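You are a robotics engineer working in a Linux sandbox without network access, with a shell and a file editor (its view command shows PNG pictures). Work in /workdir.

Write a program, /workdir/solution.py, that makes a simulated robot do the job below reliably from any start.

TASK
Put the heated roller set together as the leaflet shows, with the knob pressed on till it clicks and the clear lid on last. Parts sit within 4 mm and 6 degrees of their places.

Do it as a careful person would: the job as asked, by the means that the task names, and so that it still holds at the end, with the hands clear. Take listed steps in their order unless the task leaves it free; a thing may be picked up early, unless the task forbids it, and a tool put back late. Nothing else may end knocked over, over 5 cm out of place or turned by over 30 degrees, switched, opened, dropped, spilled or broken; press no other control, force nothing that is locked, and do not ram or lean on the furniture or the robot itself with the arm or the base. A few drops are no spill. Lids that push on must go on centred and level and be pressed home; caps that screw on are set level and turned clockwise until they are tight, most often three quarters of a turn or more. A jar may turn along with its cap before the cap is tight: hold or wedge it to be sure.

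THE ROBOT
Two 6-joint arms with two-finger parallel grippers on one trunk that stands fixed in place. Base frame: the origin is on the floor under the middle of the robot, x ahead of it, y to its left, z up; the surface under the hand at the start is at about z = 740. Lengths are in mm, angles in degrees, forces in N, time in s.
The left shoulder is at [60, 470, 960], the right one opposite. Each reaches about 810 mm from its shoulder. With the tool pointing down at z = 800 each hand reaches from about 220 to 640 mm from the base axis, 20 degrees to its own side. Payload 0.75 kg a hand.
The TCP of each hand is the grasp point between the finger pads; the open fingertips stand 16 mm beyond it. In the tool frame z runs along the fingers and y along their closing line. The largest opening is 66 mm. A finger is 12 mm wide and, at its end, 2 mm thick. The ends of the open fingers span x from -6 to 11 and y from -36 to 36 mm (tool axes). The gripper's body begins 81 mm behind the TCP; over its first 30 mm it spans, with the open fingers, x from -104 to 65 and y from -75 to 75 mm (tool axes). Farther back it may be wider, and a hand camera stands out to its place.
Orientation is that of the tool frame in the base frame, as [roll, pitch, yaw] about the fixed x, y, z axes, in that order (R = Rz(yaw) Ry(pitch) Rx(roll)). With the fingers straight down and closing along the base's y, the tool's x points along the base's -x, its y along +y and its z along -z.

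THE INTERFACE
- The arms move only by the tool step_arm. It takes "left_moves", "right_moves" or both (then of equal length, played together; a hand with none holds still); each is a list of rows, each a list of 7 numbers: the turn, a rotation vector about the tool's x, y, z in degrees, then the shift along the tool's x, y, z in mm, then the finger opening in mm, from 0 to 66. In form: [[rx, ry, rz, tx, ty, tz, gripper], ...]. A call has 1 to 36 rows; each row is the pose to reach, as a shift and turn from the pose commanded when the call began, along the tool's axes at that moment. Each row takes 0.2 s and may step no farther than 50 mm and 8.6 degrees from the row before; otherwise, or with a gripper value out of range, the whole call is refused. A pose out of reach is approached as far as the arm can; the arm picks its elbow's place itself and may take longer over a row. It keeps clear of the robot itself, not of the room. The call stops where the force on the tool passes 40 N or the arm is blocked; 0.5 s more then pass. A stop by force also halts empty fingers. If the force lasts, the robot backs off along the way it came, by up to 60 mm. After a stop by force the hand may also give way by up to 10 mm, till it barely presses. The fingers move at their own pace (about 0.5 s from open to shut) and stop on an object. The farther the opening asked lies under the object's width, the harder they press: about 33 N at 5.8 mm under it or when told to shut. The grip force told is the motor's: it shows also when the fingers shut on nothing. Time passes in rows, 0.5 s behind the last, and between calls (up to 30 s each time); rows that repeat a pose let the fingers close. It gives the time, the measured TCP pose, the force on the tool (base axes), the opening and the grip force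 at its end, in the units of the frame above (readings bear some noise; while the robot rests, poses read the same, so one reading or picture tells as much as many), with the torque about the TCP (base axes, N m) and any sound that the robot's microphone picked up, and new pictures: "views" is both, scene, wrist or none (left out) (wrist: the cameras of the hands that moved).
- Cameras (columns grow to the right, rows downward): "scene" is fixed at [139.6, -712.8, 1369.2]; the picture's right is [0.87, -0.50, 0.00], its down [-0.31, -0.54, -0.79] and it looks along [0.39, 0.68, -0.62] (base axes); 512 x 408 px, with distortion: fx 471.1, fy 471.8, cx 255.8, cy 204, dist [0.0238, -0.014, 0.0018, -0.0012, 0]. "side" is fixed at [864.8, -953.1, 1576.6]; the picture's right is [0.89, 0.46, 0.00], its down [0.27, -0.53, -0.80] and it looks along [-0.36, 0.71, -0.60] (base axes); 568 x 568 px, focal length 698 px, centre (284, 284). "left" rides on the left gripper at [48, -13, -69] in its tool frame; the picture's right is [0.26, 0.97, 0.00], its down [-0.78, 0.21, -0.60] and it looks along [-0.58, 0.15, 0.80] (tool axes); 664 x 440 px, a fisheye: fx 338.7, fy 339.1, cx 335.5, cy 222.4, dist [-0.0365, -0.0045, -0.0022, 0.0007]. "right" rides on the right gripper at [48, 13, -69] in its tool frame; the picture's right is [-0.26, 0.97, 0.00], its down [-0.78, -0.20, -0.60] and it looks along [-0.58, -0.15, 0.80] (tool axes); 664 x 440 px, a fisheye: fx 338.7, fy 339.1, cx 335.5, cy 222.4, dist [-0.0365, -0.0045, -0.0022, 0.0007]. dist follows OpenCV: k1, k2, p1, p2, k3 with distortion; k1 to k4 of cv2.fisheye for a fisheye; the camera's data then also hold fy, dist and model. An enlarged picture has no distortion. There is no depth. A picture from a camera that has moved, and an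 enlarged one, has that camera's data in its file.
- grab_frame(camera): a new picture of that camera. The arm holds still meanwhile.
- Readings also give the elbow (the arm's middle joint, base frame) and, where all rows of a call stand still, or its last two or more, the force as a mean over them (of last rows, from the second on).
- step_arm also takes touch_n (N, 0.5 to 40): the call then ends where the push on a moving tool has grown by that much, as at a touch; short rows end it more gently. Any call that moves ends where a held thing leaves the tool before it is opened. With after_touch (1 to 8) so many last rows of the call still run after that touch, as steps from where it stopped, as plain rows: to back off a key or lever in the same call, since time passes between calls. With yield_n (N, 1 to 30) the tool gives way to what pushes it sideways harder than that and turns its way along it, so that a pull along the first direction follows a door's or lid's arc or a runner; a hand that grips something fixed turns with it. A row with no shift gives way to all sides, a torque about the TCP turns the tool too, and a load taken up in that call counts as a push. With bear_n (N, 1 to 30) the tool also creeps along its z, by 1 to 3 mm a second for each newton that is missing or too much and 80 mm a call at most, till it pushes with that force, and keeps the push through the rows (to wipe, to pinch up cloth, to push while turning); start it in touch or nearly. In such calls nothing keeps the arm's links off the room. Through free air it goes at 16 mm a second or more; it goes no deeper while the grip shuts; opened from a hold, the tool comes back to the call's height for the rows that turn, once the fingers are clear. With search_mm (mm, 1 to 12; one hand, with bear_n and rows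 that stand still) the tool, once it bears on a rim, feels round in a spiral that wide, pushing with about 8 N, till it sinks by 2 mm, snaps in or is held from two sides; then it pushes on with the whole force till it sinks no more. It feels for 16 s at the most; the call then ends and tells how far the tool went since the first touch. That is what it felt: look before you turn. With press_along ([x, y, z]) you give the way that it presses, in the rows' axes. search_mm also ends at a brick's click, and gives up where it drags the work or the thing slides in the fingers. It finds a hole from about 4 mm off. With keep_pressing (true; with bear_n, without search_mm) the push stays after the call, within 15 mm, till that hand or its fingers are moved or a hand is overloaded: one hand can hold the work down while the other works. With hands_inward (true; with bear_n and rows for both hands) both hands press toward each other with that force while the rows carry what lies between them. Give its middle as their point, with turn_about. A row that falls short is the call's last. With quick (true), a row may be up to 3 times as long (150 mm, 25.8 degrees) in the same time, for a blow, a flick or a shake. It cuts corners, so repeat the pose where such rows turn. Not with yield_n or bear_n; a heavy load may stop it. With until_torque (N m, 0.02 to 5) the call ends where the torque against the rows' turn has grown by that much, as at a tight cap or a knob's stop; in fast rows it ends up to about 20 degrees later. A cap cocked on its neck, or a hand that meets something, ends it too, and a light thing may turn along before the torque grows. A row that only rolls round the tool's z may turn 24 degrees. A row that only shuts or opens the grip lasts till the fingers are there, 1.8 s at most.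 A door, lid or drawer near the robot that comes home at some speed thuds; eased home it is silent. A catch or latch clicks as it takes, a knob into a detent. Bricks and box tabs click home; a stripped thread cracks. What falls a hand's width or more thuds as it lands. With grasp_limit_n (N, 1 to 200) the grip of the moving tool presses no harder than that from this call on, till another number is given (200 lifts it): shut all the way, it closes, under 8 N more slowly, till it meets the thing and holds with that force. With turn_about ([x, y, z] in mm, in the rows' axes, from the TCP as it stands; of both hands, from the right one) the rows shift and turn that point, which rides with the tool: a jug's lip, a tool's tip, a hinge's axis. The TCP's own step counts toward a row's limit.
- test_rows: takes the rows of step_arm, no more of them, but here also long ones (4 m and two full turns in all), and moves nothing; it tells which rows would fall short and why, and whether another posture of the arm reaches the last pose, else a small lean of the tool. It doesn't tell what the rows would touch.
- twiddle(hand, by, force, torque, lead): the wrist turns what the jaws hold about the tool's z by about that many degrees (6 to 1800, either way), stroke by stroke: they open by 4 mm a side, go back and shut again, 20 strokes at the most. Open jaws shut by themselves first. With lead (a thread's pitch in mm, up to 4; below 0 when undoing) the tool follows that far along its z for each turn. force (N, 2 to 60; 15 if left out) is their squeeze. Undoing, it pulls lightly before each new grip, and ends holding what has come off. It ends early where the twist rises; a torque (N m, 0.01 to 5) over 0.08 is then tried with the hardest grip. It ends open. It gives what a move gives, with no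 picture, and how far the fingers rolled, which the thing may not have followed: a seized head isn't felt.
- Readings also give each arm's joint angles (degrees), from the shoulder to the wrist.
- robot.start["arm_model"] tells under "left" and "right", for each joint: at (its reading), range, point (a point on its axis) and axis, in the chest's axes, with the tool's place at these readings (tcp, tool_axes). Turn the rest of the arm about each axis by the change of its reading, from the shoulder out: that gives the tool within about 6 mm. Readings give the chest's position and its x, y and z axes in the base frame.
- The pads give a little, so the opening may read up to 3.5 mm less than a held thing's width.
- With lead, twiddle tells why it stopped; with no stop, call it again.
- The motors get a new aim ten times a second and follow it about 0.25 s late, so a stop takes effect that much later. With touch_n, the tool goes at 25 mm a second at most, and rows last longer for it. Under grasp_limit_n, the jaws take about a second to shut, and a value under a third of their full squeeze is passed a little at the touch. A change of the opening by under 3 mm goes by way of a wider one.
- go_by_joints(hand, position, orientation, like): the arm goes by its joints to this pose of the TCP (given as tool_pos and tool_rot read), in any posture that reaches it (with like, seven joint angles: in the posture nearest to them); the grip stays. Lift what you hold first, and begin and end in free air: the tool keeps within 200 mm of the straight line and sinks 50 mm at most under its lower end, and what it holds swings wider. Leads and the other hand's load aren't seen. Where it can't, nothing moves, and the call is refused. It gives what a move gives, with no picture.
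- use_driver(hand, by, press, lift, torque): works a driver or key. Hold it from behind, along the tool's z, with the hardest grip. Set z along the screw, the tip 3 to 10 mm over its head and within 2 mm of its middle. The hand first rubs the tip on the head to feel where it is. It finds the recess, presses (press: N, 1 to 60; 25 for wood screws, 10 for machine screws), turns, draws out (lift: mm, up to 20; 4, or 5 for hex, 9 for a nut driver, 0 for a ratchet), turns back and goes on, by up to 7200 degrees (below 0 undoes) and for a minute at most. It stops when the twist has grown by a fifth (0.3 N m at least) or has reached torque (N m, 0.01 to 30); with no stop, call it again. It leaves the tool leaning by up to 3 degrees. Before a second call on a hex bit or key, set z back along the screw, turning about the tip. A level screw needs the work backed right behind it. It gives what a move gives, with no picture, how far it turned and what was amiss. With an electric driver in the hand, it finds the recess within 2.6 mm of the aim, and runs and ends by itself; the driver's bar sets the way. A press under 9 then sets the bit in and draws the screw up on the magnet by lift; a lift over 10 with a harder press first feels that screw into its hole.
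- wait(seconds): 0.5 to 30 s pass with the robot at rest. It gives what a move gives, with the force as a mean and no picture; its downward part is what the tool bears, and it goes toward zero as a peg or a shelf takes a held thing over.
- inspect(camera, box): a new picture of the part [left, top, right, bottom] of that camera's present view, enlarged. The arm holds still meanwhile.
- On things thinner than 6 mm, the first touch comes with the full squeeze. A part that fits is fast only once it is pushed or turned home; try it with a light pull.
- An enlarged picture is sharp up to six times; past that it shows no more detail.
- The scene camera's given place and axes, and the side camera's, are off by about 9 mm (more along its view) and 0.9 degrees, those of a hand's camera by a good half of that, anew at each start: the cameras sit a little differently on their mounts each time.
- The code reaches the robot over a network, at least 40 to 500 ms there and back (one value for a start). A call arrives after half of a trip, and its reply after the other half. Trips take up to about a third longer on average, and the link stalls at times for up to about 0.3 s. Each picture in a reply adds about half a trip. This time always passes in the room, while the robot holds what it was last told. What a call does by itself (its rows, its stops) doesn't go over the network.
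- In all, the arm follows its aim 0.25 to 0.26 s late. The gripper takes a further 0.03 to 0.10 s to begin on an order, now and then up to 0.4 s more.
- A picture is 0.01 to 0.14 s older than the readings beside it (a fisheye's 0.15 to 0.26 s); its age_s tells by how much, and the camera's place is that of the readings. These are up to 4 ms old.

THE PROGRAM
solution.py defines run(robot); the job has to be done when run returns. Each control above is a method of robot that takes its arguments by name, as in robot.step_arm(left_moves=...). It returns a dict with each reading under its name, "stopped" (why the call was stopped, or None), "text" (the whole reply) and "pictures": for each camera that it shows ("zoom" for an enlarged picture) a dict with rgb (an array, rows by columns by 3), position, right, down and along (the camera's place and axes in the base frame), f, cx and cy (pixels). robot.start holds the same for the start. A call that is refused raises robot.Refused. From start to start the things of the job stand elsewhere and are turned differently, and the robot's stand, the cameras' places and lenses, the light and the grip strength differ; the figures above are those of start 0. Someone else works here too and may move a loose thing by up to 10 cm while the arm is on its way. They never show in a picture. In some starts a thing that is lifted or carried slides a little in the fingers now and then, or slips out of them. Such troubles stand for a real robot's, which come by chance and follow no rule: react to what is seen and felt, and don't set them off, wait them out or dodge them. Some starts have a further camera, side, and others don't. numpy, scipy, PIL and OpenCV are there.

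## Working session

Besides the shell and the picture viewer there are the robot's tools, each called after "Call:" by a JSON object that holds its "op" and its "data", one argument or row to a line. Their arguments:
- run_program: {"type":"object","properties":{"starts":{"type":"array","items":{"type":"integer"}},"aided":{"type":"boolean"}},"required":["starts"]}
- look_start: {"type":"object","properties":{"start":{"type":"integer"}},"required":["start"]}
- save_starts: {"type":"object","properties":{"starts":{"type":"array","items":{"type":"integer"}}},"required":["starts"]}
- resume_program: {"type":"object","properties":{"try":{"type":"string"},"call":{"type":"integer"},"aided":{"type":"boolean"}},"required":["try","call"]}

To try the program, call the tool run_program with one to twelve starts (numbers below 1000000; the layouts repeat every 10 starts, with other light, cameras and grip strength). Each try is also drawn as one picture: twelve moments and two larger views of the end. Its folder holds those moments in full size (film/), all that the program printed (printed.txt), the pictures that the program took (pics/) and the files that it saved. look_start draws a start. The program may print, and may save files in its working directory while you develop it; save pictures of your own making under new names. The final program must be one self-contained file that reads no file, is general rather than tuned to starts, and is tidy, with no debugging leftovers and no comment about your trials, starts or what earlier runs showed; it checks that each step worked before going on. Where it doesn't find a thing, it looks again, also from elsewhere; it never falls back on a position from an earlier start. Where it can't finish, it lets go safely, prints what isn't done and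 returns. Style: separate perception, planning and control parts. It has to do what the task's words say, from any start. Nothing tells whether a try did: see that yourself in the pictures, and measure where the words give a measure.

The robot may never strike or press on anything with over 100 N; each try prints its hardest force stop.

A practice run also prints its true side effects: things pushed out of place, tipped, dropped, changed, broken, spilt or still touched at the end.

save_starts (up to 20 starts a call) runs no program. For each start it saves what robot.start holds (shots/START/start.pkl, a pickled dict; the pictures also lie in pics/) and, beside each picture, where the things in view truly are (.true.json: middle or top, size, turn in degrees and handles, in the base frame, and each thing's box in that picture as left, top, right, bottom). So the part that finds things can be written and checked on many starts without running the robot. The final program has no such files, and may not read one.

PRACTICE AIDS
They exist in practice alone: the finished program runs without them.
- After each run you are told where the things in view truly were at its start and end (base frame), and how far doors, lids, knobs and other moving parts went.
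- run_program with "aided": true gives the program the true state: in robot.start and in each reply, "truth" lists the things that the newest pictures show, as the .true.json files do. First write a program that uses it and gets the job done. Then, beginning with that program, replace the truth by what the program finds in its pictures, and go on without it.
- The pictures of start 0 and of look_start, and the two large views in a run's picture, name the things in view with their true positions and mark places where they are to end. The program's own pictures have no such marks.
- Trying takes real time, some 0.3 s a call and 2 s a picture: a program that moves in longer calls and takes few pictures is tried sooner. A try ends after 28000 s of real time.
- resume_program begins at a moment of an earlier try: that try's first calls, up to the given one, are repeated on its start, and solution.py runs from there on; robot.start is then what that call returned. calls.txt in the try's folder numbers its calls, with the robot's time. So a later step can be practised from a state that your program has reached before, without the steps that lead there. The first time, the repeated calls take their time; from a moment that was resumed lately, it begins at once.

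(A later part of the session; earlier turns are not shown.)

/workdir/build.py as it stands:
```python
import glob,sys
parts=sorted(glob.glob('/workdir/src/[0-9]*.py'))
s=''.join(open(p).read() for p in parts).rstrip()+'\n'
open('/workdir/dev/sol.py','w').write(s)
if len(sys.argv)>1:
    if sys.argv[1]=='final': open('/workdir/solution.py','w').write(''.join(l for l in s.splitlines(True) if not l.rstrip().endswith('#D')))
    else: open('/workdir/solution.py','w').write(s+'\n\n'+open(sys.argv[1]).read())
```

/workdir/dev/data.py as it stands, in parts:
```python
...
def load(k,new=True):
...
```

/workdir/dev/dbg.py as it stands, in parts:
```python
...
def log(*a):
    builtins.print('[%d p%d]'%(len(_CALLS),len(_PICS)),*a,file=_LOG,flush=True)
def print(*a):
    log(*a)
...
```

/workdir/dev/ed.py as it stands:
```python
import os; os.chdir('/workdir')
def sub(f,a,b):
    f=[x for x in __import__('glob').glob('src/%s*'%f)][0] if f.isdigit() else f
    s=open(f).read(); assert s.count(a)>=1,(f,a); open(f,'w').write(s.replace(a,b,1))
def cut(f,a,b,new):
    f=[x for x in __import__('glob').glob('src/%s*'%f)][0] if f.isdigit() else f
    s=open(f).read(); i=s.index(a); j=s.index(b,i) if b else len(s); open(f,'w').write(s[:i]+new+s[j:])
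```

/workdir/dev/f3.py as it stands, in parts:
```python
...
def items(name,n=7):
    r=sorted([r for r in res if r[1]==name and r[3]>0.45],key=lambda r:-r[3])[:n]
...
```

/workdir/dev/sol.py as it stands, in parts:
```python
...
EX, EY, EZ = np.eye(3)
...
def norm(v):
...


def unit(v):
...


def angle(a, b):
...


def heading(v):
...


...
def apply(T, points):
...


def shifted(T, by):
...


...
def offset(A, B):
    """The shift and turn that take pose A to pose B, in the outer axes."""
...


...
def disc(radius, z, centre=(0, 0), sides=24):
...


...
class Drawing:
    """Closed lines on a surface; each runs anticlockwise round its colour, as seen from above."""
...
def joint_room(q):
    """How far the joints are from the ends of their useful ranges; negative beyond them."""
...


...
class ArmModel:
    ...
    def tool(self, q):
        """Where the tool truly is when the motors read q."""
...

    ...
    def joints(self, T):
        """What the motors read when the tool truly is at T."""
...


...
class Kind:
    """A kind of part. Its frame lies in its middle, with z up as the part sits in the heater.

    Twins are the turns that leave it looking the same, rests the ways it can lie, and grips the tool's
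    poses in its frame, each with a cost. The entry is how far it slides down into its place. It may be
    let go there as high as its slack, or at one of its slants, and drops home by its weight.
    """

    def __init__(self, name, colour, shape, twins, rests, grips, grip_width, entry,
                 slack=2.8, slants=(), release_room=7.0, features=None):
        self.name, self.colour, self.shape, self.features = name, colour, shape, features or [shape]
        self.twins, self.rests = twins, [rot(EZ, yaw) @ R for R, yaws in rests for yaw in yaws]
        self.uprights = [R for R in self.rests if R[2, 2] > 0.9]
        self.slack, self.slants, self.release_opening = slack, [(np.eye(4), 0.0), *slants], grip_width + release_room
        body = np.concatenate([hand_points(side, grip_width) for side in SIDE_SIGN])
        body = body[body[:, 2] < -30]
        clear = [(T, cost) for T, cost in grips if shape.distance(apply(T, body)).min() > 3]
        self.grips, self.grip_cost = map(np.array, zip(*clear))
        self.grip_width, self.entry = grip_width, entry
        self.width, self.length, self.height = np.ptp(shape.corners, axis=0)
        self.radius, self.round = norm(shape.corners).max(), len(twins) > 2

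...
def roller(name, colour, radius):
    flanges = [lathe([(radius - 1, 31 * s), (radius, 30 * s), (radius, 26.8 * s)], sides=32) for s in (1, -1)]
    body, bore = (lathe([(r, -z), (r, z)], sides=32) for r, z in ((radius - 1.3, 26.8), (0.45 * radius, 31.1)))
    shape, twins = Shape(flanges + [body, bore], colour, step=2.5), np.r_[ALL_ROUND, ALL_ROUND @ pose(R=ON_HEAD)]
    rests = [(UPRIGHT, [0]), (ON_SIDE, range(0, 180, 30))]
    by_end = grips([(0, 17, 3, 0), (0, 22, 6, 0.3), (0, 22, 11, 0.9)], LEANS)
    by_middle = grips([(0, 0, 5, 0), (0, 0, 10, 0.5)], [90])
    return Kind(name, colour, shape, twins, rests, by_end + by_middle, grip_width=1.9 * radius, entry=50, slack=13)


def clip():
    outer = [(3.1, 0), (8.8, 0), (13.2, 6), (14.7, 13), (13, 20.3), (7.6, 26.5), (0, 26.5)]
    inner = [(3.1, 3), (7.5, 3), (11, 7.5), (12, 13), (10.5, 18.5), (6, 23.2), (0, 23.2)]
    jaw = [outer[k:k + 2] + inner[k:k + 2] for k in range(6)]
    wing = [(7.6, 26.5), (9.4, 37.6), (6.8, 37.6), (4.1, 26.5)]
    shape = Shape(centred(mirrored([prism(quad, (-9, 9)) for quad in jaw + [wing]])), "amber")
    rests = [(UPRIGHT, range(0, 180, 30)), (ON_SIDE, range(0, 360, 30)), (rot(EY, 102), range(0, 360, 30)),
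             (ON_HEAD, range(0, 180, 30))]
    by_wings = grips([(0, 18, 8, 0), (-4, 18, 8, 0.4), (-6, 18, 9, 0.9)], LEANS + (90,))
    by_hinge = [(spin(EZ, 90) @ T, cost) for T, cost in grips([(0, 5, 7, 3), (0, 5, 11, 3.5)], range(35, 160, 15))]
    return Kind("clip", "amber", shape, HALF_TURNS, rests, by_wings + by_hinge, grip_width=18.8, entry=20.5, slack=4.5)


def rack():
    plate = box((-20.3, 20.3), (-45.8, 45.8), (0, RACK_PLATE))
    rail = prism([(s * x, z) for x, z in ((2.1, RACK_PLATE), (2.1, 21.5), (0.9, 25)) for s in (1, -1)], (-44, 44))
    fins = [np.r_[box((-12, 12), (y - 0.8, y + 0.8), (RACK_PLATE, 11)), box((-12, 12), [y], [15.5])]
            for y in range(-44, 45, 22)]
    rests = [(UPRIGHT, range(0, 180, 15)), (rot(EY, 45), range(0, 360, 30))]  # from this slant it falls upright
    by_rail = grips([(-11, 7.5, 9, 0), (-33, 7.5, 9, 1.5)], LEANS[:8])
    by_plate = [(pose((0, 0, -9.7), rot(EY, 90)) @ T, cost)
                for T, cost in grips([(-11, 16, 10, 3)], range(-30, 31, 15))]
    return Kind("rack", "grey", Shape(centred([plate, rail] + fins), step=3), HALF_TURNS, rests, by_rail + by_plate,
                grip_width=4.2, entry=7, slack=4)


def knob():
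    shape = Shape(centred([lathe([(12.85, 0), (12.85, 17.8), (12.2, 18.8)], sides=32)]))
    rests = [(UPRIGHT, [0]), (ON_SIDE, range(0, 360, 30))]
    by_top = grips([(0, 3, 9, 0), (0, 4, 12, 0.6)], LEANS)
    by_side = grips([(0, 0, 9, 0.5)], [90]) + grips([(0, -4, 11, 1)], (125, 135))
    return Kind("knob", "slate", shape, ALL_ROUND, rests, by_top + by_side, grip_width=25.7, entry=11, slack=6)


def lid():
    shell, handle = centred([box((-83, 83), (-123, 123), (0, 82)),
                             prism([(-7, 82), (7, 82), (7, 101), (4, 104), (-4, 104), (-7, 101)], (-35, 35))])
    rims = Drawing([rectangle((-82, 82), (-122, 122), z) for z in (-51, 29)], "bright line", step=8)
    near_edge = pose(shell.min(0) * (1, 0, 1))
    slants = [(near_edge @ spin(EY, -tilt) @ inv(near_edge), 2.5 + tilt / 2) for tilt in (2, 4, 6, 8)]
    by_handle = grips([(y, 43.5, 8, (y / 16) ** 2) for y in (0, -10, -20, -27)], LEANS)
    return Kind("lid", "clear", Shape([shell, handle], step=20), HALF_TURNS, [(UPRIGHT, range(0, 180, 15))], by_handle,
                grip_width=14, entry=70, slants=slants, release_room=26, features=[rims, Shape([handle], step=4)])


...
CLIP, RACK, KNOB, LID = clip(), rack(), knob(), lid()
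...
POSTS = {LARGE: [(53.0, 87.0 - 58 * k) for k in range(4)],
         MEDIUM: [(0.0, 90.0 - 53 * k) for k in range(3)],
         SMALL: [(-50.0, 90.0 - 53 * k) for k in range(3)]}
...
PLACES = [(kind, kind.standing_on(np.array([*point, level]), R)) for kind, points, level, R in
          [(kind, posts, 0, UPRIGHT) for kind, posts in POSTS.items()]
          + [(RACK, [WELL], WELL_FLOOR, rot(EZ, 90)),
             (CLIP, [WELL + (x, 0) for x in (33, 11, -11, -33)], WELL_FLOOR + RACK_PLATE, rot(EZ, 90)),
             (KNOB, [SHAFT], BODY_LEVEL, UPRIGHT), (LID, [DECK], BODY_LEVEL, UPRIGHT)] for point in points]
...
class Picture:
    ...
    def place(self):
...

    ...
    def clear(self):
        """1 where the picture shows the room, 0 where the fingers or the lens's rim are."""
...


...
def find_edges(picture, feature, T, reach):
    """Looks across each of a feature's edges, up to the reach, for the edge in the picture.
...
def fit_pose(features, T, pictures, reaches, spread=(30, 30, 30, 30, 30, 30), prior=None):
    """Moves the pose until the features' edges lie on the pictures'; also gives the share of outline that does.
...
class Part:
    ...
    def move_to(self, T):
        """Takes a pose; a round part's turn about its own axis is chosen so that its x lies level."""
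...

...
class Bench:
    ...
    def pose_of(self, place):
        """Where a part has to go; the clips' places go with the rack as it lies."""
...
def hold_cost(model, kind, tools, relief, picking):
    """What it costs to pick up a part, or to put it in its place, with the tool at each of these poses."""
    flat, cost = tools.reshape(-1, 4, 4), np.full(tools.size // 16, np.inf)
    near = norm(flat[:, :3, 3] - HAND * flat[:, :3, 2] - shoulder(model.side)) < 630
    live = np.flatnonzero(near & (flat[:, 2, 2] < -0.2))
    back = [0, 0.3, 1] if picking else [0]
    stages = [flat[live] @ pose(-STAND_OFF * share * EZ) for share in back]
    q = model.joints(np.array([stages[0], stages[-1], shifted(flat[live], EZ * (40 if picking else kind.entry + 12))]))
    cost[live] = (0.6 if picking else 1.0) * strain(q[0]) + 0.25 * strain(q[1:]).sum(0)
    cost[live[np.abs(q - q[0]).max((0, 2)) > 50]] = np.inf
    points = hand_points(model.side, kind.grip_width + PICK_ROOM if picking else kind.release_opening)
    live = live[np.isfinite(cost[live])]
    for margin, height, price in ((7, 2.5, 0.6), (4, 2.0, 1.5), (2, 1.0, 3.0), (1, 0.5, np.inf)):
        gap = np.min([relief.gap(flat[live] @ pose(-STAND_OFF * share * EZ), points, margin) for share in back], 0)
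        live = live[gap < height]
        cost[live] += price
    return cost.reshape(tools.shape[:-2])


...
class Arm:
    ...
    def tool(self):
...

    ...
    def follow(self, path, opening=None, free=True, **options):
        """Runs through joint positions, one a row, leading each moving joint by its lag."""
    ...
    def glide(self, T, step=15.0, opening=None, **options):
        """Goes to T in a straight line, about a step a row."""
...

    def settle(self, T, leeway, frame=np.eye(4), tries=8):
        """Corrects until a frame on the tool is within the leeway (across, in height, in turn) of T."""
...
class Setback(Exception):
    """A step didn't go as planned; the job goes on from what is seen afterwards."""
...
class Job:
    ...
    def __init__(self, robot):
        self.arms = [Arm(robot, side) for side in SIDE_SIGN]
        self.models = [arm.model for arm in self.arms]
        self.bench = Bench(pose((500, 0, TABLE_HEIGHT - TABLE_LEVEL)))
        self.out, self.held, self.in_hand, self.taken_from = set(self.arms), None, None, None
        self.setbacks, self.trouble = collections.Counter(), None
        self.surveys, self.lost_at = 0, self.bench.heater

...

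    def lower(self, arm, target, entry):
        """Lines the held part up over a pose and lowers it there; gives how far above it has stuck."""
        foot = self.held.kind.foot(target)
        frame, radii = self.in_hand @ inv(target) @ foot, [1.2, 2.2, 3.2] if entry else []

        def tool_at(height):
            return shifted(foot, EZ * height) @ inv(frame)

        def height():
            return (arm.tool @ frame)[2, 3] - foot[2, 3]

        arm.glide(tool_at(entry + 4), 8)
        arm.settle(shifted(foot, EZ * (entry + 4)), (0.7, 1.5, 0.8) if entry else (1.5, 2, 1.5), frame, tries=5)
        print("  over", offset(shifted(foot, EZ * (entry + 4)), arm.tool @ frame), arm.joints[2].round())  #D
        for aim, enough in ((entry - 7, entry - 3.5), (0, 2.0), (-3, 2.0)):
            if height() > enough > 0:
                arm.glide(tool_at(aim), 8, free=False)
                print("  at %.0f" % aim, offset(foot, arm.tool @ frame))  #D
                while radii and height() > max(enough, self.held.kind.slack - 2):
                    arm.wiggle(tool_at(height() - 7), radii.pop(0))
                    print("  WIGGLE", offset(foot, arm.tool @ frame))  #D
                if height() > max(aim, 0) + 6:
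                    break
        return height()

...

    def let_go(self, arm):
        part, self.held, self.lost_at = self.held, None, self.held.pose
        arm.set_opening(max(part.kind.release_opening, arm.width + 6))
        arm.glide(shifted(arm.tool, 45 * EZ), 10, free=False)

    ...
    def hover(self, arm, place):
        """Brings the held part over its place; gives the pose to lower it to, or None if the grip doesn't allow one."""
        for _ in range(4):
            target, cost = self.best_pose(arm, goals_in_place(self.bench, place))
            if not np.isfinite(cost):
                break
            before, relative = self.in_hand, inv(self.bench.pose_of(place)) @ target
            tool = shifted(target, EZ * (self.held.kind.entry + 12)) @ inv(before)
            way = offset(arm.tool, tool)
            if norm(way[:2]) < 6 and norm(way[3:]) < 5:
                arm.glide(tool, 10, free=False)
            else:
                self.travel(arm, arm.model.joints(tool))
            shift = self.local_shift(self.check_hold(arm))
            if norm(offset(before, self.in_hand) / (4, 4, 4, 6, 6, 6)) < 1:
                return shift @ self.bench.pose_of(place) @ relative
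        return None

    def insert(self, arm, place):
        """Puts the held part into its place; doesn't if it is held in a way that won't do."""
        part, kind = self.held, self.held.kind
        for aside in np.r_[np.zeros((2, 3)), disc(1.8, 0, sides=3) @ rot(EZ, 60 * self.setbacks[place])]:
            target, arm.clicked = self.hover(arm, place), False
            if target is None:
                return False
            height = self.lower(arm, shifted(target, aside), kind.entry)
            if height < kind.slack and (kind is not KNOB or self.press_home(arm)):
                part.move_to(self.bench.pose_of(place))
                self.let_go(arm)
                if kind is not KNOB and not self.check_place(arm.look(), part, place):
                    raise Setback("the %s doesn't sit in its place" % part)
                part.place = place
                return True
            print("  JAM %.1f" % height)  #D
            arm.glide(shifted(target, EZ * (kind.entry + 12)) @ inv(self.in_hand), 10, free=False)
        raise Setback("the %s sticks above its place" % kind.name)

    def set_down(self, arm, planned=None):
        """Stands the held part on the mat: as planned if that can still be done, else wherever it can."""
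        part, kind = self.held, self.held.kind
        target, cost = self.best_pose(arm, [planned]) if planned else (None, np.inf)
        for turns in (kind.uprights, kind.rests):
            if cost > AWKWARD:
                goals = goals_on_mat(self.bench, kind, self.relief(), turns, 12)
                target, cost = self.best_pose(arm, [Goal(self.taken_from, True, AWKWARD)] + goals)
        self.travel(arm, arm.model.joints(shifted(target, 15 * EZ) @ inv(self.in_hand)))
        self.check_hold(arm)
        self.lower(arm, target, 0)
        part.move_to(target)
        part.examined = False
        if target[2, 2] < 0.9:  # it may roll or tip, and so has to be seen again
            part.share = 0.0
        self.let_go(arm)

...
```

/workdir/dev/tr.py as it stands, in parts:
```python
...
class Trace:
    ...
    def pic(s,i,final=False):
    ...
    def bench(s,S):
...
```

View /workdir/dev/m.png

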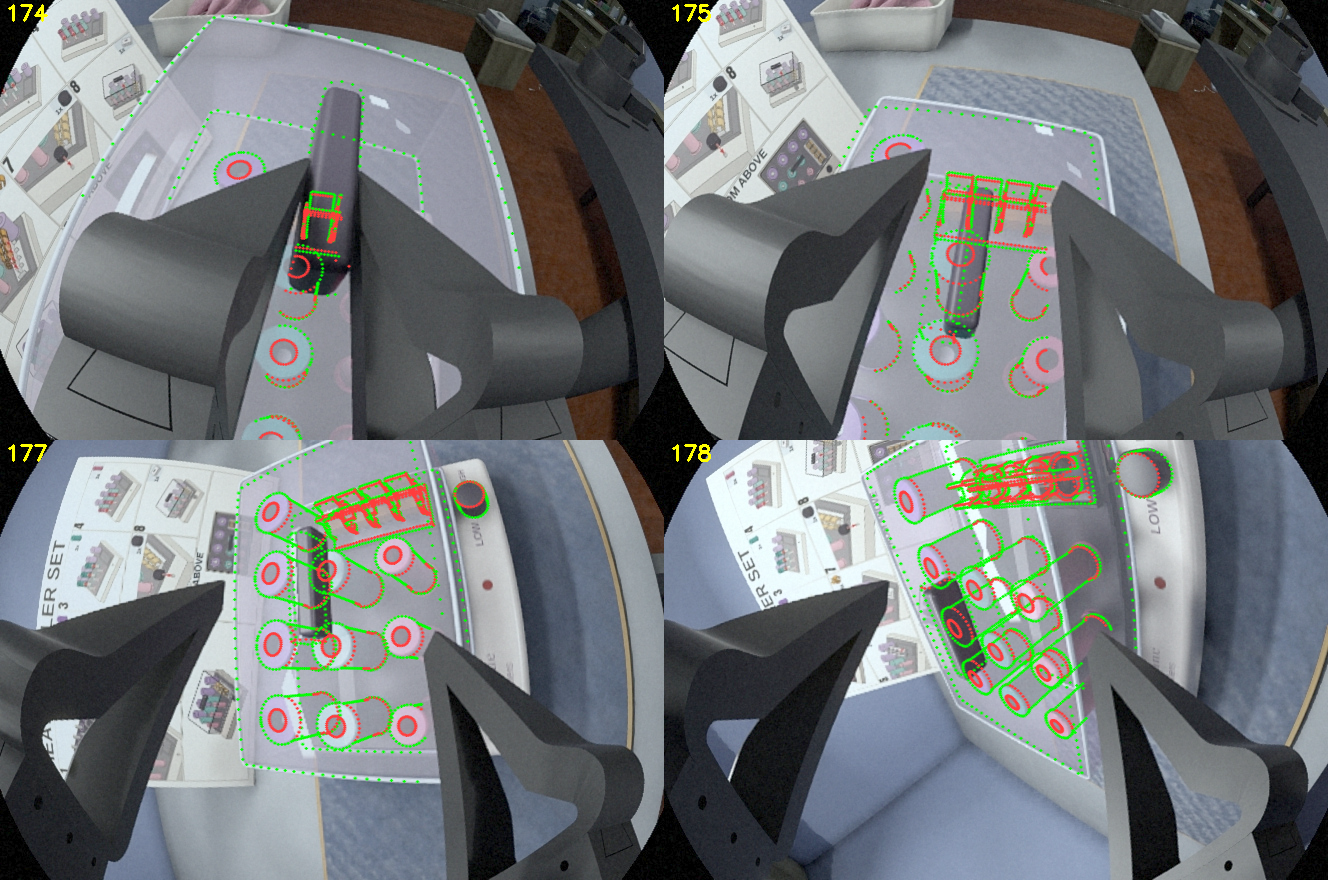

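```bash
cd /workdir && cat > dev/e.py <<'EOF'
import sys; sys.path.insert(0,'/workdir/dev')
from ed import *
sub('30','''    poses in its frame, each with a cost. The entry is how far it slides down into its place. It may be
    let go there as high as its slack, or at one of its slants, and drops home by its weight.
''','''    poses in its frame, each with a cost. Its entries are the heights over its place at which it has to be
    lined up. It may be let go there as high as its slack, or at one of its slants, and drops home.
''')
sub('30','grips, grip_width, entry,\n','grips, grip_width, entries,\n')
sub('30','self.grip_width, self.entry = grip_width, entry','self.grip_width, self.entries, self.hover_height = grip_width, entries, entries[0] + 12')
sub('30','entry=50,','entries=[50],')
sub('30','''rests, by_wings + by_hinge, grip_width=18.8, entry=20.5, slack=4.5)''','''rests, by_wings + by_hinge,
                grip_width=18.8, entries=[20.5], slack=4.5)''')
sub('30','entry=7,','entries=[7],')
sub('30','entry=11,','entries=[11],')
sub('30','''entry=70, slants=slants, release_room=26, features''','''entries=[70, 9], slants=slants, release_room=26,
                features''')
sub('60','kind.entry + 12','kind.hover_height')
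sub('80','EZ * (self.held.kind.entry + 12)','EZ * self.held.kind.hover_height')
sub('80','EZ * (kind.entry + 12)','EZ * kind.hover_height')
sub('80','def lower(self, arm, target, entry):','def lower(self, arm, target, entries):')
sub('80','[1.2, 2.2, 3.2] if entry else []','[1.2, 2.2, 3.2] if any(entries) else []')
cut('80','        arm.glide(tool_at(entry + 4), 8)','        for aim, enough in','''        for entry in entries:
            arm.glide(tool_at(entry + 4), 8)
            arm.settle(shifted(foot, EZ * (entry + 4)), (0.7, 1.5, 0.8) if entry else (1.5, 2, 1.5), frame, tries=5)
            print("  over", offset(shifted(foot, EZ * (entry + 4)), arm.tool @ frame), arm.joints[2].round())  #D
''')
sub('80','self.lower(arm, shifted(target, aside), kind.entry)','self.lower(arm, shifted(target, aside + self.allowances[place]), kind.entries)')
sub('80','self.lower(arm, target, 0)','self.lower(arm, target, [0])')
sub('80','''                    raise Setback("the %s doesn't sit in its place" % part)
''','''                    miss = offset(self.bench.pose_of(place), part.pose)[:3] * (1, 1, 0)
                    if norm(miss) < 12:  # after a near miss, the next try aims a little to the other side
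                        self.allowances[place] -= 2 * unit(miss)
                    raise Setback("the %s doesn't sit in its place" % part)
''')
sub('80','''        self.setbacks, self.trouble = collections.Counter(), None
''','''        self.setbacks, self.trouble, self.allowances = collections.Counter(), None, np.zeros((len(PLACES), 3))
''')
EOF
python3 dev/e.py && python3 build.py dev/dbg.py && grep -n "\.entry\b" dev/sol.py; grep -v "#D$" dev/sol.py | awk 'length>120'; sed -n '/def lower/,/def press_home/p' src/80_job.py
```

```text
    q = model.joints(np.array([stages[0], stages[-1], shifted(flat[live], EZ * (40 if picking else kind.hover_height))]))
    def lower(self, arm, target, entries):
        """Lines the held part up over a pose and lowers it there; gives how far above it has stuck."""
        foot = self.held.kind.foot(target)
        frame, radii = self.in_hand @ inv(target) @ foot, [1.2, 2.2, 3.2] if any(entries) else []

        def tool_at(height):
            return shifted(foot, EZ * height) @ inv(frame)

        def height():
            return (arm.tool @ frame)[2, 3] - foot[2, 3]

        for entry in entries:
            arm.glide(tool_at(entry + 4), 8)
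            arm.settle(shifted(foot, EZ * (entry + 4)), (0.7, 1.5, 0.8) if entry else (1.5, 2, 1.5), frame, tries=5)
            print("  over", offset(shifted(foot, EZ * (entry + 4)), arm.tool @ frame), arm.joints[2].round())  #D
        for aim, enough in ((entry - 7, entry - 3.5), (0, 2.0), (-3, 2.0)):
            if height() > enough > 0:
                arm.glide(tool_at(aim), 8, free=False)
                print("  at %.0f" % aim, offset(foot, arm.tool @ frame))  #D
                while radii and height() > max(enough, self.held.kind.slack - 2):
                    arm.wiggle(tool_at(height() - 7), radii.pop(0))
                    print("  WIGGLE", offset(foot, arm.tool @ frame))  #D
                if height() > max(aim, 0) + 6:
                    break
        return height()

    def press_home(self, arm):
```

Call:
{"op": "resume_program", "data": {
  "try": "026_start45",
  "call": 683
}}

```text
start 45: the program ran to its end; ended at 1806 s after 201 calls; force stops 0; side effects: none; picture: runs/027_start45/film.png
truly, at the start (base frame, mm): large hair roller middle [699.0, -237.0, 779.0], turned -14.0 degrees; large hair roller middle [352.0, -172.0, 771.0], turned 122.0 degrees; large hair roller middle [522.0, -439.0, 771.0], turned 4.0 degrees; large hair roller middle [417.0, -91.0, 779.0], turned -52.0 degrees; medium hair roller middle [403.0, -399.0, 771.0], turned 134.0 degrees; medium hair roller middle [667.0, -161.0, 779.0], turned 52.0 degrees; medium hair roller middle [561.0, -253.0, 779.0], turned 142.0 degrees; small hair roller middle [539.0, -157.0, 779.0], turned 131.0 degrees; small hair roller middle [479.0, -369.0, 779.0], turned -59.0 degrees; small hair roller middle [424.0, 110.0, 779.0], turned 123.0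 degrees; clip rack middle [387.0, 172.0, 761.0], turned -96.0 degrees; claw clip middle [443.0, 343.0, 767.0], turned 93.0 degrees; claw clip middle [356.0, 280.0, 749.0], turned -107.0 degrees; claw clip middle [354.0, 395.0, 749.0], turned -90.0 degrees; claw clip middle [392.0, -34.0, 767.0], turned -108.0 degrees; clear heater lid middle [627.0, 309.0, 800.0], turned 100.0 degrees
truly, at the end (base frame, mm): large hair roller middle [670.0, 105.0, 824.0], turned 106.0 degrees; large hair roller middle [670.0, 47.0, 824.0], turned 171.0 degrees; large hair roller middle [669.0, -69.0, 824.0], turned -70.0 degrees; large hair roller middle [670.0, -12.0, 824.0], turned -108.0 degrees; medium hair roller middle [617.0, 2.0, 824.0], turned 75.0 degrees; medium hair roller middle [618.0, 108.0, 824.0], turned 156.0 degrees; medium hair roller middle [617.0, 54.0, 824.0], turned -142.0 degrees; small hair roller middle [567.0, 108.0, 824.0], turned 162.0 degrees; small hair roller middle [567.0, 54.0, 824.0], turned -28.0 degrees; small hair roller middle [567.0, 2.0, 824.0], turned -147.0 degrees; clip rack middle [595.0, -63.0, 806.0], turned 90.0 degrees; claw clip middle [607.0, -62.0, 818.0], turned -90.0 degrees; claw clip middle [563.0, -62.0, 818.0], turned 90.0 degrees; claw clip middle [585.0, -62.0, 818.0], turned 90.0 degrees; claw clip middle [628.0, -63.0, 818.0], turned -89.0 degrees; clear heater lid middle [620.0, 19.0, 836.0], turned 90.0 degrees
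setbacks 2 jams 0 [201 p63] The set is put together. [201 p63] real 530 s
```

```bash
cd /workdir && grep -v "hold\|width\|stock\|plan\|not seen" runs/027_start45/log.txt | cut -c1-130; cd dev; cat > l1.py <<'EOF'
from tr import *
np.set_printoptions(suppress=True,precision=1)
for run,k,i in ((27,45,2),(26,45,174),(20,25,141),(20,35,143)):
    t=Trace(run,k); S=t.pics[i]['state']; p=t.pic(i); B,M=t.bench(S)
    print(run,k,'q',p.joints,'heater',B.heater[:3,3],heading(B.heater[:3,0]).round(2),'err',M[0].errors)
    c=t.pics[i]['call']
    for n in range(c,c+16):
        r=t.calls[n][2]; q=np.delete(np.array(r['left_joint angles'],float),2); T=M[0].tool(q)@S['in_hand']
        print('  ',n,q,offset(B.pose_of(16),T)[:3],T[:3,2]*57.3,r['left_gripper_width'],r['left_force'])
        if r['left_gripper_width']>20: break
    if run==26: break
EOF
OMP_NUM_THREADS=1 python3 l1.py
```

```text
[0 p0] resumed 683
[6 p3]   all 2 [1.8 0.  2.6] 0.77
[6 p3]   all 3 [0.6 0.3 0.2] 0.78
[6 p3]   all 1 [1.7 0.1 2.9] 0.65
[6 p3]   all 0 [1.  0.1 0.9] 0.77
[6 p3]   all 6 [0.3 0.1 1.5] 0.74
[6 p3]   all 5 [1.3 0.1 1.7] 0.69
[6 p3]   all 4 [0.9 0.1 0.6] 0.72
[6 p3]   all 9 [0.5 0.7 1.2] 0.68
[6 p3]   all 8 [1.6 0.3 1.7] 0.73
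[6 p3]   all 7 [1.5 0.2 3.7] 0.71
[6 p3]   all 12 [1.  0.1 1.5] 0.81
[6 p3]   all 13 [0.9 0.3 1.1] 0.78
[6 p3]   all 11 [1.4 0.4 0.9] 0.87
[6 p3]   all 14 [0.6 0.5 0.5] 0.76
[10 p4] pick lid at [456 313 800] left lean 69 [-2.  -2.2 -1.  -0.1 -0.2 -0.1] 0.83
[28 p6]   over [-1.7  1.1 -5.9  0.3  0.2 -0.5] 37.0
[31 p6]   over [-0.5  0.2 -0.4  0.2  0.2 -0.3] 39.0
[32 p6]   at 2 [-0.2 -0.7  1.6  0.1  0.2 -0.1]
[35 p7]   left [6.1 2.2 3.5] 0.87
[41 p10]   left again [5.6 4.1 2.9] 0.80
[41 p10] SETBACK: 16 Setback("the lid at [615  25 840] doesn't sit in its place")
[85 p31] examined lid at [615  25 840] [-0.3  1.  -0.5 -0.  -0.1  0. ] t3 0.72
[88 p32] pick lid at [614  26 839] left lean 69 [-0.9 -1.4 -0.7 -0.2 -0.1 -0.1] 0.88
[108 p34]   over [-0.2  1.4 -2.4  0.4  0.2 -0.2] 34.0
[114 p34]   over [-2.2  0.6 -3.7  0.4  0.7 -0.4] 37.0
[115 p34]   at 2 [-1.6 -0.9  2.9 -0.3  0.3 -0.2]
[116 p34]   at 0 [-2.5 -1.1  0.1 -0.2  0.6 -0.1]
[119 p35]   left [4.9 4.6 3.3] 0.94
[125 p38]   left again [3.9 4.2 2.9] 0.78
[125 p38] SETBACK: 16 Setback("the lid at [616  26 840] doesn't sit in its place")
[170 p59] examined lid at [616  26 840] [ 0.3  1.2  0.4 -0.3 -0.1  0.1] t3 0.71
[173 p60] pick lid at [617  27 841] left lean 69 [-1.6 -1.5 -1.6  0.1  0.  -0.1] 0.90
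[189 p62]   over [-1.   0.8 -3.6  0.2  0.1 -0. ] 36.0
[195 p62]   over [ 1.5  0.3  2.1 -0.  -0.4  0.1] 39.0
[196 p62]   at 2 [-1.7 -1.6  3.  -0.4  0.5 -0. ]
[197 p62]   at 0 [-1.8 -3.1 -1.9 -0.5  0.5  0.1]
[200 p63]   left [1.2 0.5 0.4] 0.88
[201 p63] The set is put together.
[201 p63] real 530 s
27 45 q [ 61.   56.1  31.5 -43.1  68.  157.5] heater [617.5  26.4 792.6] 0.58 err [-0.9  0.  -0.  -0.2  1.7  0.1  3.4  1.9 -3.3 -0.1 -0.  -0.1  0.1 -0.2  0.7 -0.   0.2  0. ]
   6 [ 59.4  37.9  78.6 -68.2  67.9  78.9] [-104.8  102.5   61.4] [-31.8 -24.4  41. ] 65.6 [3.1, -3.6, -1.4]
26 45 q [24.6 58.7 36.4 69.7 61.5 86.9] heater [617.5  26.4 792.6] 0.58 err [-0.9  0.  -0.  -0.2  1.7  0.1  3.4  1.9 -3.3 -0.1 -0.  -0.1  0.1 -0.2  0.7 -0.   0.2  0. ]
   699 [24.7 58.9 37.5 70.1 61.3 85.7] [-10.2   0.9  78.4] [-7.3 -0.6 56.8] 13.8 [-2.9, 1.7, -3.1]
   700 [24.7 58.9 37.1 70.2 61.2 85.5] [-8.7  0.3 81.5] [-7.9 -0.3 56.8] 13.8 [2.9, -2.1, -4.8]
   701 [24.7 58.8 37.1 70.3 61.2 85.5] [-8.7  0.1 83. ] [-7.9 -0.2 56.7] 13.8 [5.9, -2.2, -4.0]
   702 [24.7 58.8 37.1 70.3 61.2 85.5] [-8.7  0.1 83. ] [-7.9 -0.2 56.7] 13.8 [6.3, -3.8, -3.4]
   703 [24.7 58.7 37.2 70.3 61.3 85.4] [-9.2  0.2 83.5] [-8.  -0.2 56.7] 13.8 [0.0, -0.3, -5.3]
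   704 [24.7 58.8 37.3 70.6 61.  85.4] [-8.4 -0.2 82.6] [-7.8 -0.  56.8] 13.8 [2.8, -1.1, -2.9]
   705 [24.7 59.2 38.7 71.4 60.3 83.5] [-8.4  0.2 71. ] [-7.9 -0.1 56.8] 13.8 [-0.8, 0.2, -2.4]
   706 [24.8 64.4 40.4 75.1 58.6 76.5] [-10.1  -1.4   9.3] [-7.2 -0.  56.8] 13.8 [0.9, -0.5, -0.7]
   707 [24.8 64.4 40.5 75.4 58.5 76.1] [-9.7 -1.7  9.5] [-7.4  0.2 56.8] 39.8 [-1.5, 0.4, 0.9]
```

```bash
cd /workdir/dev; cat > l2.py <<'EOF'
from tr import *
import re
np.set_printoptions(suppress=True,precision=1)
TOPS=[Drawing([disc(r,62,post,36)[::s] for post in posts for r,s in ((kind.width/2-0.5,1),(0.225*kind.width,-1))],kind.colour,step=4) for kind,posts in POSTS.items()]
for run,ks in ((26,(45,)),(27,(45,)),(20,(25,35)),(26,(44,46,47,48,49,50,51,52,53))):
  for k in ks:
    t=Trace(run,k); L=open(t.dir+'/log.txt').read()
    for m in re.finditer(r'p(\d+)\]   heater (not seen|\[.*\])',L):
        i=int(m.group(1))-1; S=t.pics[i]['state']
        if sum(p[3] is not None for p in S['parts'])<16: continue
        p=t.pic(i); H=S['heater']
        T,s=fit_pose(TOPS,H,[p],(6,4,3,2,1.5,1.5),(3,3,1,0.2,0.2,0.7)); n=sum(len(find_edges(p,f,T,1.5)[0]) for f in TOPS)
        print(run,k,i,'held' if S['held'] is not None else 'free',offset(H,T),'%.2f'%s,n,m.group(2),'true',(np.array([617.3,1.7+0]) if k%10==5 else np.array([567.3,52]))-apply(H,(0,-16,0))[:2] if 0 else '')
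EOF
OMP_NUM_THREADS=1 python3 l2.py
```

```text
26 45 174 held [ 0.3 -0.7 -0.3  0.1  0.1 -0.2] 0.77 179 not seen true 
26 45 175 free [ 0.4 -0.9 -0.2  0.1  0.1 -0.1] 0.77 264 not seen true 
26 45 202 held [ 0.4 -0.5  0.   0.1  0.1 -0.3] 0.83 202 not seen true 
26 45 203 free [-0.1 -0.7 -0.   0.2  0.1 -0.3] 0.74 321 not seen true 
26 45 230 held [ 0.2 -0.6  0.2  0.1  0.1 -0.2] 0.85 203 not seen true 
26 45 231 free [-0.  -0.5 -0.   0.3  0.1 -0.2] 0.79 329 not seen true 
26 45 258 held [ 0.5 -0.4 -0.   0.2  0.1 -0. ] 0.89 223 not seen true 
26 45 259 free [ 0.8 -0.3  0.2  0.2  0.1  0.1] 0.81 330 not seen true 
26 45 286 held [ 0.5 -0.7 -0.2  0.2  0.1 -0.2] 0.85 200 not seen true 
26 45 287 free [-0.  -0.5 -0.2  0.3  0.2 -0.2] 0.77 329 not seen true 
27 45 5 held [ 0.3 -0.9 -0.3  0.1  0.1 -0.3] 0.78 193 not seen true 
27 45 6 free [ 0.4 -0.9 -0.2  0.1  0.1 -0.2] 0.77 263 not seen true 
27 45 33 held [ 0.1 -0.5 -0.1  0.1  0.1 -0.4] 0.85 210 not seen true 
27 45 34 free [ 0.1 -0.6  0.   0.2  0.1 -0.3] 0.75 321 not seen true 
27 45 61 held [ 0.  -0.5  0.1  0.1  0.1 -0.3] 0.89 211 not seen true 
27 45 62 free [ 0.3 -0.5 -0.   0.2  0.  -0.3] 0.68 306 not seen true 
20 25 141 held [ 0.8 -0.4 -0.2  0.   0.  -0.3] 0.80 89 not seen true 
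20 25 142 free [ 1.  -0.1  0.2  0.   0.  -0.2] 0.63 266 not seen true 
20 35 143 held [-0.1  0.3  0.2 -0.  -0.   0. ] 0.90 72 not seen true 
20 35 144 free [ 0.8 -0.3 -0.2  0.1  0.2 -0.2] 0.66 320 not seen true 
26 44 218 held [ 1.5  1.2  0.2  0.   0.  -0.9] 0.73 138 not seen true 
26 44 219 held [ 1.4  1.4  0.4  0.  -0.  -0.8] 0.72 144 not seen true 
26 44 220 free [ 1.1  1.2  0.4 -0.  -0.  -0.6] 0.79 201 not seen true 
26 46 141 held [ 0.4 -0.3 -0.1  0.1 -0.  -0.3] 0.84 147 not seen true 
26 46 142 free [ 0.6 -0.6 -0.3 -0.  -0.  -0.3] 0.73 269 not seen true 
26 47 140 held [-0.6  1.2  0.5 -0.  -0.  -0.3] 0.91 140 not seen true 
26 47 141 free [ 0.   0.7 -0.2  0.   0.  -0.5] 0.81 201 not seen true 
26 48 138 held [-0.5  0.6  0.1  0.2 -0.  -0.6] 0.79 189 not seen true 
26 48 139 free [ 0.1  0.2 -0.4  0.2  0.2 -0.7] 0.66 323 not seen true 
26 49 128 held [-1.4 -0.2  0.2 -0.  -0.  -0.1] 0.43 144 not seen true 
26 49 129 free [-0.2  0.5  0.4 -0.1 -0.  -0.6] 0.70 238 not seen true 
26 50 141 held [-1.2 -0.1  0.3 -0.1  0.   0.5] 0.91 127 not seen true 
26 50 142 free [-0.9 -0.1  0.4 -0.1 -0.   0.4] 0.81 171 not seen true 
26 51 141 held [ 0.1  0.9  0.   0.   0.  -0.3] 0.71 151 not seen true 
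26 51 142 free [ 0.4  0.4 -0.2 -0.2  0.1 -0.5] 0.70 289 not seen true 
26 52 125 held [-0.3  0.9  0.2  0.  -0.  -0.6] 0.90 144 not seen true 
26 52 126 free [ 0.4  0.3  0.4  0.1  0.1 -0.7] 0.74 263 not seen true 
26 53 126 held [-0.8  1.3  0.4 -0.1  0.   0.3] 0.81 149 not seen true 
26 53 127 free [ 0.4  0.5 -0.   0.1  0.  -0.2] 0.72 277 not seen true 
```

```bash
cd /workdir && python3 - <<'EOF'
import pickle
s=pickle.load(open('shots/5/start.pkl','rb')); print([j['range'] for j in s['arm_model']['left']['joints']] if 'joints' in s['arm_model']['left'] else s['arm_model']['left'])
EOF
cat > dev/e.py <<'EOF'
import sys; sys.path.insert(0,'/workdir/dev')
from ed import *
sub('80','''    def let_go(self, arm):''','''    def press_aside(self, arm, target):
        """Pushes the low rim of a part held at a slant against its seat, so that the high one will drop clear."""
        way = -unit(target[:3, 2] * (1, 1, 0))
        path = arm.model.joints(shifted(arm.tool, np.outer(range(1, 8), way)))
        if (joint_room(path) > 0).any():
            arm.follow(path[joint_room(path) > 0], free=False)
        print("  aside", offset(target, arm.tool @ self.in_hand), joint_room(path), arm.joints)  #D

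    def let_go(self, arm):''')
sub('80','''                part.move_to(self.bench.pose_of(place))
                self.let_go(arm)
''','''                if not kind.round and angle(target[:3, 2], EZ) > 1.5:
                    self.press_aside(arm, target)
                part.move_to(self.bench.pose_of(place))
                self.let_go(arm)
''')
EOF
python3 dev/e.py && python3 build.py dev/dbg.py
```

```text
{'at': [41.46, 11.42, 0.0, 87.37, 0.0, 82.42, 41.21], 'range': [[-175.0, 175.0], [-104.0, 70.0], [0.0, 0.0], [2.0, 178.0], [-175.0, 175.0], [-105.0, 126.0], [-175.0, 175.0]], 'point': [[60.0, 470.0, -48.0], [60.0, 470.0, 0.0], [60.0, 470.0, 0.0], [148.3, 392.0, 282.3], [296.4, 261.2, 251.7], [370.5, 195.7, 236.4], [368.8, 197.2, 131.7]], 'axis': [[0.0, 0.0, -1.0], [0.6621, 0.7495, 0.0], [0.0, 0.0, 0.0], [0.6621, 0.7495, 0.0], [-0.7407, 0.6543, 0.1528], [0.662, 0.7495, 0.0], [0.0158, -0.0139, 0.9998]], 'slides': [False, False, False, False, False, False, False], 'tcp': [367.4, 198.5, 36.7], 'tool_axes': [[-0.9999, 0.0035, 0.0151], [0.0037, 0.9999, 0.0139], [-0.015, 0.0139, -0.9998]]}
```

Call:
{"op": "resume_program", "data": {
  "try": "026_start45",
  "call": 683
}}

```text
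start 45: the program ran to its end; ended at 1432 s after 40 calls; force stops 0; side effects: none; picture: runs/028_start45/film.png
truly, at the start (base frame, mm): large hair roller middle [699.0, -237.0, 779.0], turned -14.0 degrees; large hair roller middle [352.0, -172.0, 771.0], turned 122.0 degrees; large hair roller middle [522.0, -439.0, 771.0], turned 4.0 degrees; large hair roller middle [417.0, -91.0, 779.0], turned -52.0 degrees; medium hair roller middle [403.0, -399.0, 771.0], turned 134.0 degrees; medium hair roller middle [667.0, -161.0, 779.0], turned 52.0 degrees; medium hair roller middle [561.0, -253.0, 779.0], turned 142.0 degrees; small hair roller middle [539.0, -157.0, 779.0], turned 131.0 degrees; small hair roller middle [479.0, -369.0, 779.0], turned -59.0 degrees; small hair roller middle [424.0, 110.0, 779.0], turned 123.0 degrees; clip rack middle [387.0, 172.0, 761.0], turned -96.0 degrees; claw clip middle [443.0, 343.0, 767.0], turned 93.0 degrees; claw clip middle [356.0, 280.0, 749.0], turned -107.0 degrees; claw clip middle [354.0, 395.0, 749.0], turned -90.0 degrees; claw clip middle [392.0, -34.0, 767.0], turned -108.0 degrees; clear heater lid middle [627.0, 309.0, 800.0], turned 100.0 degrees
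truly, at the end (base frame, mm): large hair roller middle [670.0, 105.0, 824.0], turned 106.0 degrees; large hair roller middle [670.0, 47.0, 824.0], turned 171.0 degrees; large hair roller middle [670.0, -69.0, 824.0], turned -70.0 degrees; large hair roller middle [670.0, -12.0, 824.0], turned -108.0 degrees; medium hair roller middle [617.0, 2.0, 824.0], turned 75.0 degrees; medium hair roller middle [618.0, 108.0, 824.0], turned 156.0 degrees; medium hair roller middle [617.0, 54.0, 824.0], turned -142.0 degrees; small hair roller middle [567.0, 108.0, 824.0], turned 162.0 degrees; small hair roller middle [567.0, 54.0, 824.0], turned -28.0 degrees; small hair roller middle [567.0, 2.0, 824.0], turned -147.0 degrees; clip rack middle [595.0, -63.0, 806.0], turned 90.0 degrees; claw clip middle [607.0, -62.0, 818.0], turned -90.0 degrees; claw clip middle [563.0, -62.0, 818.0], turned 90.0 degrees; claw clip middle [585.0, -62.0, 818.0], turned 90.0 degrees; claw clip middle [628.0, -63.0, 818.0], turned -89.0 degrees; clear heater lid middle [621.0, 19.0, 836.0], turned 90.0 degrees
setbacks 0 jams 0 [40 p7] The set is put together. [40 p7] real 105 s
```

```bash
cd /workdir && grep -v "hold\|width\|stock\|plan\|not seen\|  all" runs/028_start45/log.txt | cut -c1-170
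```

```text
[0 p0] resumed 683
[10 p4] pick lid at [456 313 800] left lean 69 [-2.1 -2.  -0.8 -0.1 -0.2 -0. ] 0.81
[27 p6]   over [-0.4  1.1 -3.   0.6  0.3 -0.4] 35.0
[33 p6]   over [ 1.9 -0.3  2.4  0.1 -0.5 -0.1] 40.0
[34 p6]   at 2 [ 0.2 -0.7  4.5 -0.2 -0.3 -0.1]
[35 p6]   at 0 [-1.1 -0.6  0.7 -0.  -0.  -0.2]
[36 p6]   aside [ 1.6 -1.9 -1.7  0.1  0.8 -0.5] [3.1 2.7 2.4 2.  1.6 1.2 0.8] [24.7 66.5 36.  73.4 59.7 79.2]
[39 p7]   left [1.8 0.6 0.3] 0.84
[40 p7] The set is put together.
[40 p7] real 105 s
```

```bash
cd /workdir && python3 - <<'EOF'
import sys; sys.path.insert(0,'/workdir/dev')
from ed import *
sub('80','''        way = -unit(target[:3, 2] * (1, 1, 0))
        path = arm.model.joints(shifted(arm.tool, np.outer(range(1, 8), way)))
        if (joint_room(path) > 0).any():
            arm.follow(path[joint_room(path) > 0], free=False)
        print("  aside", offset(target, arm.tool @ self.in_hand), joint_room(path), arm.joints)  #D
''','''        way = -unit(target[:3, 2] * (1, 1, 0))
        path = arm.model.joints(shifted(arm.tool, np.outer(range(1, 8), way)))
        path = path[joint_room(path) > -1.5]
        if len(path):
            arm.follow(path, free=False)
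        print("  aside", offset(target, arm.tool @ self.in_hand), len(path), arm.joints)  #D
''')
sub('80','if not kind.round and angle(target','if kind is LID and angle(target')
sub('80','of a part held at a slant against its seat, so that the high one will drop clear.','of the lid, held at a slant, against the deck, so that the high one will drop clear.')
EOF
python3 build.py dev/dbg.py; for k in 51 53 44 45; do echo == $k; grep -v "width\|  heater" runs/026_start$k/log.txt | grep -B11 -A0 "JAM" | grep -v "^--" | cut -c1-100 | sed 's/^\[[0-9]* //' ; done | head -95
```

```text
== 51
p97] plan 10 rack at [394  35 762] 1.5 direct
p98] pick rack at [394  35 762] right lean 51 [-0.3 -0.  -0.4  0.5  2.5 -0. ] 0.90
p99]   hold [-0.4 -0.1  0.9  0.1  0.4  0.5] 0.76 w 2.8
p100]   hold [ 0.7  0.3 -0.8 -0.4  0.2 -0.1] 0.80 w 2.8
p100]   over [ 0.4  0.2  1.3 -0.1  0.1  0.1] 58.0
p100]   at 0 [ 0.7  0.3  6.   0.  -0.3 -0.2]
p100]   WIGGLE [ 2.8 -0.2  6.2 -0.1 -0.6  0. ]
p100]   WIGGLE [ 3.6 -0.1  5.7  0.2 -0.7 -0.1]
p100]   WIGGLE [ 4.4 -0.3  5.2  0.1 -0.7 -0.2]
p100]   at 0 [ 4.1 -0.4  5.   0.1 -0.7 -0.1]
p100]   at -3 [ 4.  -0.3  4.7  0.1 -0.9 -0. ]
p100]   JAM 4.7
p101]   hold [-0.3 -0.   0.1 -0.4 -1.5  0.3] 0.77 w 2.8
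p101]   over [ 0.6 -0.1  1.1  0.1  0.  -0.1] 56.0
p101]   at 0 [ 1.4 -0.1  6.1 -0.1 -0.6 -0.2]
p101]   WIGGLE [ 3.2 -0.2  6.   0.1 -0.5  0. ]
p101]   WIGGLE [ 4.  -0.4  5.4  0.2 -0.6 -0.1]
p101]   WIGGLE [ 4.2 -0.5  5.2  0.2 -0.6 -0. ]
p101]   at 0 [ 4.  -0.5  5.1  0.2 -0.8  0.1]
p101]   at -3 [ 3.9 -0.5  4.9  0.1 -0.7 -0.2]
p101]   JAM 4.9
p102]   hold [-0.1  0.  -0.1 -0.3 -0.7  0.1] 0.76 w 2.8
p102]   over [-0.3 -0.3 -1.1 -0.4  0.3  0. ] 54.0
p102]   at 0 [ 0.9  0.3  6.1  0.  -0.2 -0.1]
p102]   WIGGLE [ 2.7 -0.1  6.1  0.  -0.5  0.3]
p102]   WIGGLE [ 3.7 -0.2  5.9  0.3 -0.4 -0.1]
p102]   WIGGLE [ 3.4 -0.3  5.9  0.2 -0.5 -0.1]
p102]   at 0 [ 3.5 -0.2  5.5  0.2 -0.8  0. ]
p102]   at -3 [ 3.6 -0.1  5.3  0.  -0.9  0.2]
p102]   JAM 5.3
p103]   hold [-0.2 -0.   0.1 -0.1 -0.4  0.1] 0.76 w 2.8
p103]   over [-0.  -0.2 -0.4 -0.1 -0.   0.2] 55.0
p103]   at 0 [ 1.5  2.5  6.9  0.4 -0.4  0.2]
p103]   WIGGLE [ 1.1  1.6  7.2 -0.1 -0.4  0.3]
p103]   WIGGLE [ 1.   2.3  7.1  0.6 -0.5  0.1]
p103]   WIGGLE [ 1.9  1.8  7.2  0.4 -0.5 -0.1]
p103]   JAM 7.2
== 53
p103]   left [0.5 0.6 0.7] 0.78
p103] plan 13 clip at [319 121 759] 1.6 direct
p104] pick clip at [319 121 759] left lean 45 [ 0.4 -0.4 -0.3 -0.3  0.   0.6] 0.87
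p105]   hold [-0.1 -0.6 -0.5  0.3 -0.5  0.3] 0.82 w 17.4
p106]   hold [ 0.3 -0.1 -0.2  0.2  0.9 -0.1] 0.66 w 17.4
p106]   over [ 0.1 -0.2  0.9  0.1  0.1 -0. ] 41.0
p106]   at 14 [ 1.  -0.5 16.8 -0.1 -0.3 -0. ]
p106]   at 0 [ 2.6 -1.2  9.9 -0.4 -0.9 -0. ]
p106]   WIGGLE [ 2.2 -1.6 10.1 -0.  -0.4 -0.1]
p106]   WIGGLE [ 1.  -1.6  8.  -0.3 -0.3  0.1]
p106]   WIGGLE [ 0.4 -1.4  6.4 -0.2 -0.2 -0.1]
p106]   JAM 6.4
== 44
p120]   at 0 [-0.5 -1.1  0.4 -0.2  0.2 -0. ]
p121]   left [0.9 0.2 1. ] 0.92
p121] plan 11 clip at [351 257 767] 2.1 direct
p122] pick clip at [351 257 767] left lean 63 [-0.5 -0.7 -0.4  0.2  0.3  0.1] 0.93
p123]   hold [-0.4 -0.6  0.2 -0.4  0.5  0.8] 0.84 w 17.6
p124]   hold [-0.   0.1  0.5 -0.9 -0.3  0. ] 0.82 w 17.6
p124]   over [ 0.6 -1.6  2.8 -0.2  0.1 -0.2] 45.0
p124]   at 14 [ 1.1 -2.5 19.9 -0.6 -0.1 -0.1]
p124]   WIGGLE [ 0.5 -2.3 19.8 -0.4 -0.1 -0.2]
p124]   WIGGLE [ 1.7 -1.3 20.8 -0.4 -0.3 -0.2]
p124]   WIGGLE [ 2.9 -1.6 21.7 -0.4 -0.2 -0. ]
p124]   JAM 21.7
== 45
p115]   over [-0.7 -0.8  1.2 -0.3 -0.1 -0.5] 45.0
p115]   at 0 [-0.8  0.5  0.9 -0.1  0.1  0.1]
p115] plan 10 rack at [ 451 -157  760] 0.4 direct
p116] pick rack at [ 451 -157  760] right lean 45 [-1.   0.1  1.  -0.5  1.1 -0.1] 0.85
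p117]   hold [-0.8  0.2  1.9 -0.4  0.   0.1] 0.85 w 3.1
p118]   hold [ 0.3  0.1 -0.3 -0.6 -0.1  0.1] 0.80 w 3.1
p118]   over [-0.2  0.3  0.   0.1  0.1  0. ] 54.0
p118]   at 0 [ 1.4  1.5  6.6  0.4 -0.5  0. ]
p118]   WIGGLE [ 1.6  1.6  6.6  0.5 -0.6 -0.2]
p118]   WIGGLE [ 1.6  2.1  6.9  0.4 -0.5  0.1]
p118]   WIGGLE [ 2.1  2.9  6.7  0.7 -0.7  0.3]
p118]   JAM 6.7
```

```bash
cd /workdir && python3 - <<'EOF'
import glob,re,collections,numpy as np
np.set_printoptions(suppress=True,precision=1)
C=collections.defaultdict(list)
for f in sorted(glob.glob('runs/02[0-8]*/log.txt')):
    kind=None; rec=None
    for l in open(f):
        m=re.search(r'\] pick (\w+ ?r?)',l)
        if m: kind=m.group(1).strip(); rec=dict(f=f[5:16],j=0,w=0,over=None)
        if rec is None: continue
        if 'JAM' in l: rec['j']+=1
        if 'WIGGLE' in l: rec['w']+=1
        if re.search(r'\]   left \[',l) or 'heard: snap' in l and kind=='knob': C[kind].append(rec); rec=None
for k,v in C.items(): print(k,len(v),'wiggled',sum(r['w']>0 for r in v),'jams',collections.Counter(r['j'] for r in v))
print([(r['f'],r['j']) for r in C['rack'] if r['j']])
EOF
```

```text
large r 147 wiggled 16 jams Counter({0: 147})
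medium r 105 wiggled 8 jams Counter({0: 103, 2: 1, 3: 1})
small r 107 wiggled 12 jams Counter({0: 104, 2: 1, 1: 1, 4: 1})
rack 32 wiggled 19 jams Counter({0: 28, 1: 2, 4: 2})
clip 128 wiggled 26 jams Counter({0: 124, 1: 3, 2: 1})
knob 34 wiggled 8 jams Counter({0: 34})
lid 37 wiggled 4 jams Counter({0: 37})
[('020_start30', 1), ('021_start36', 4), ('026_start45', 1), ('026_start51', 4)]
```

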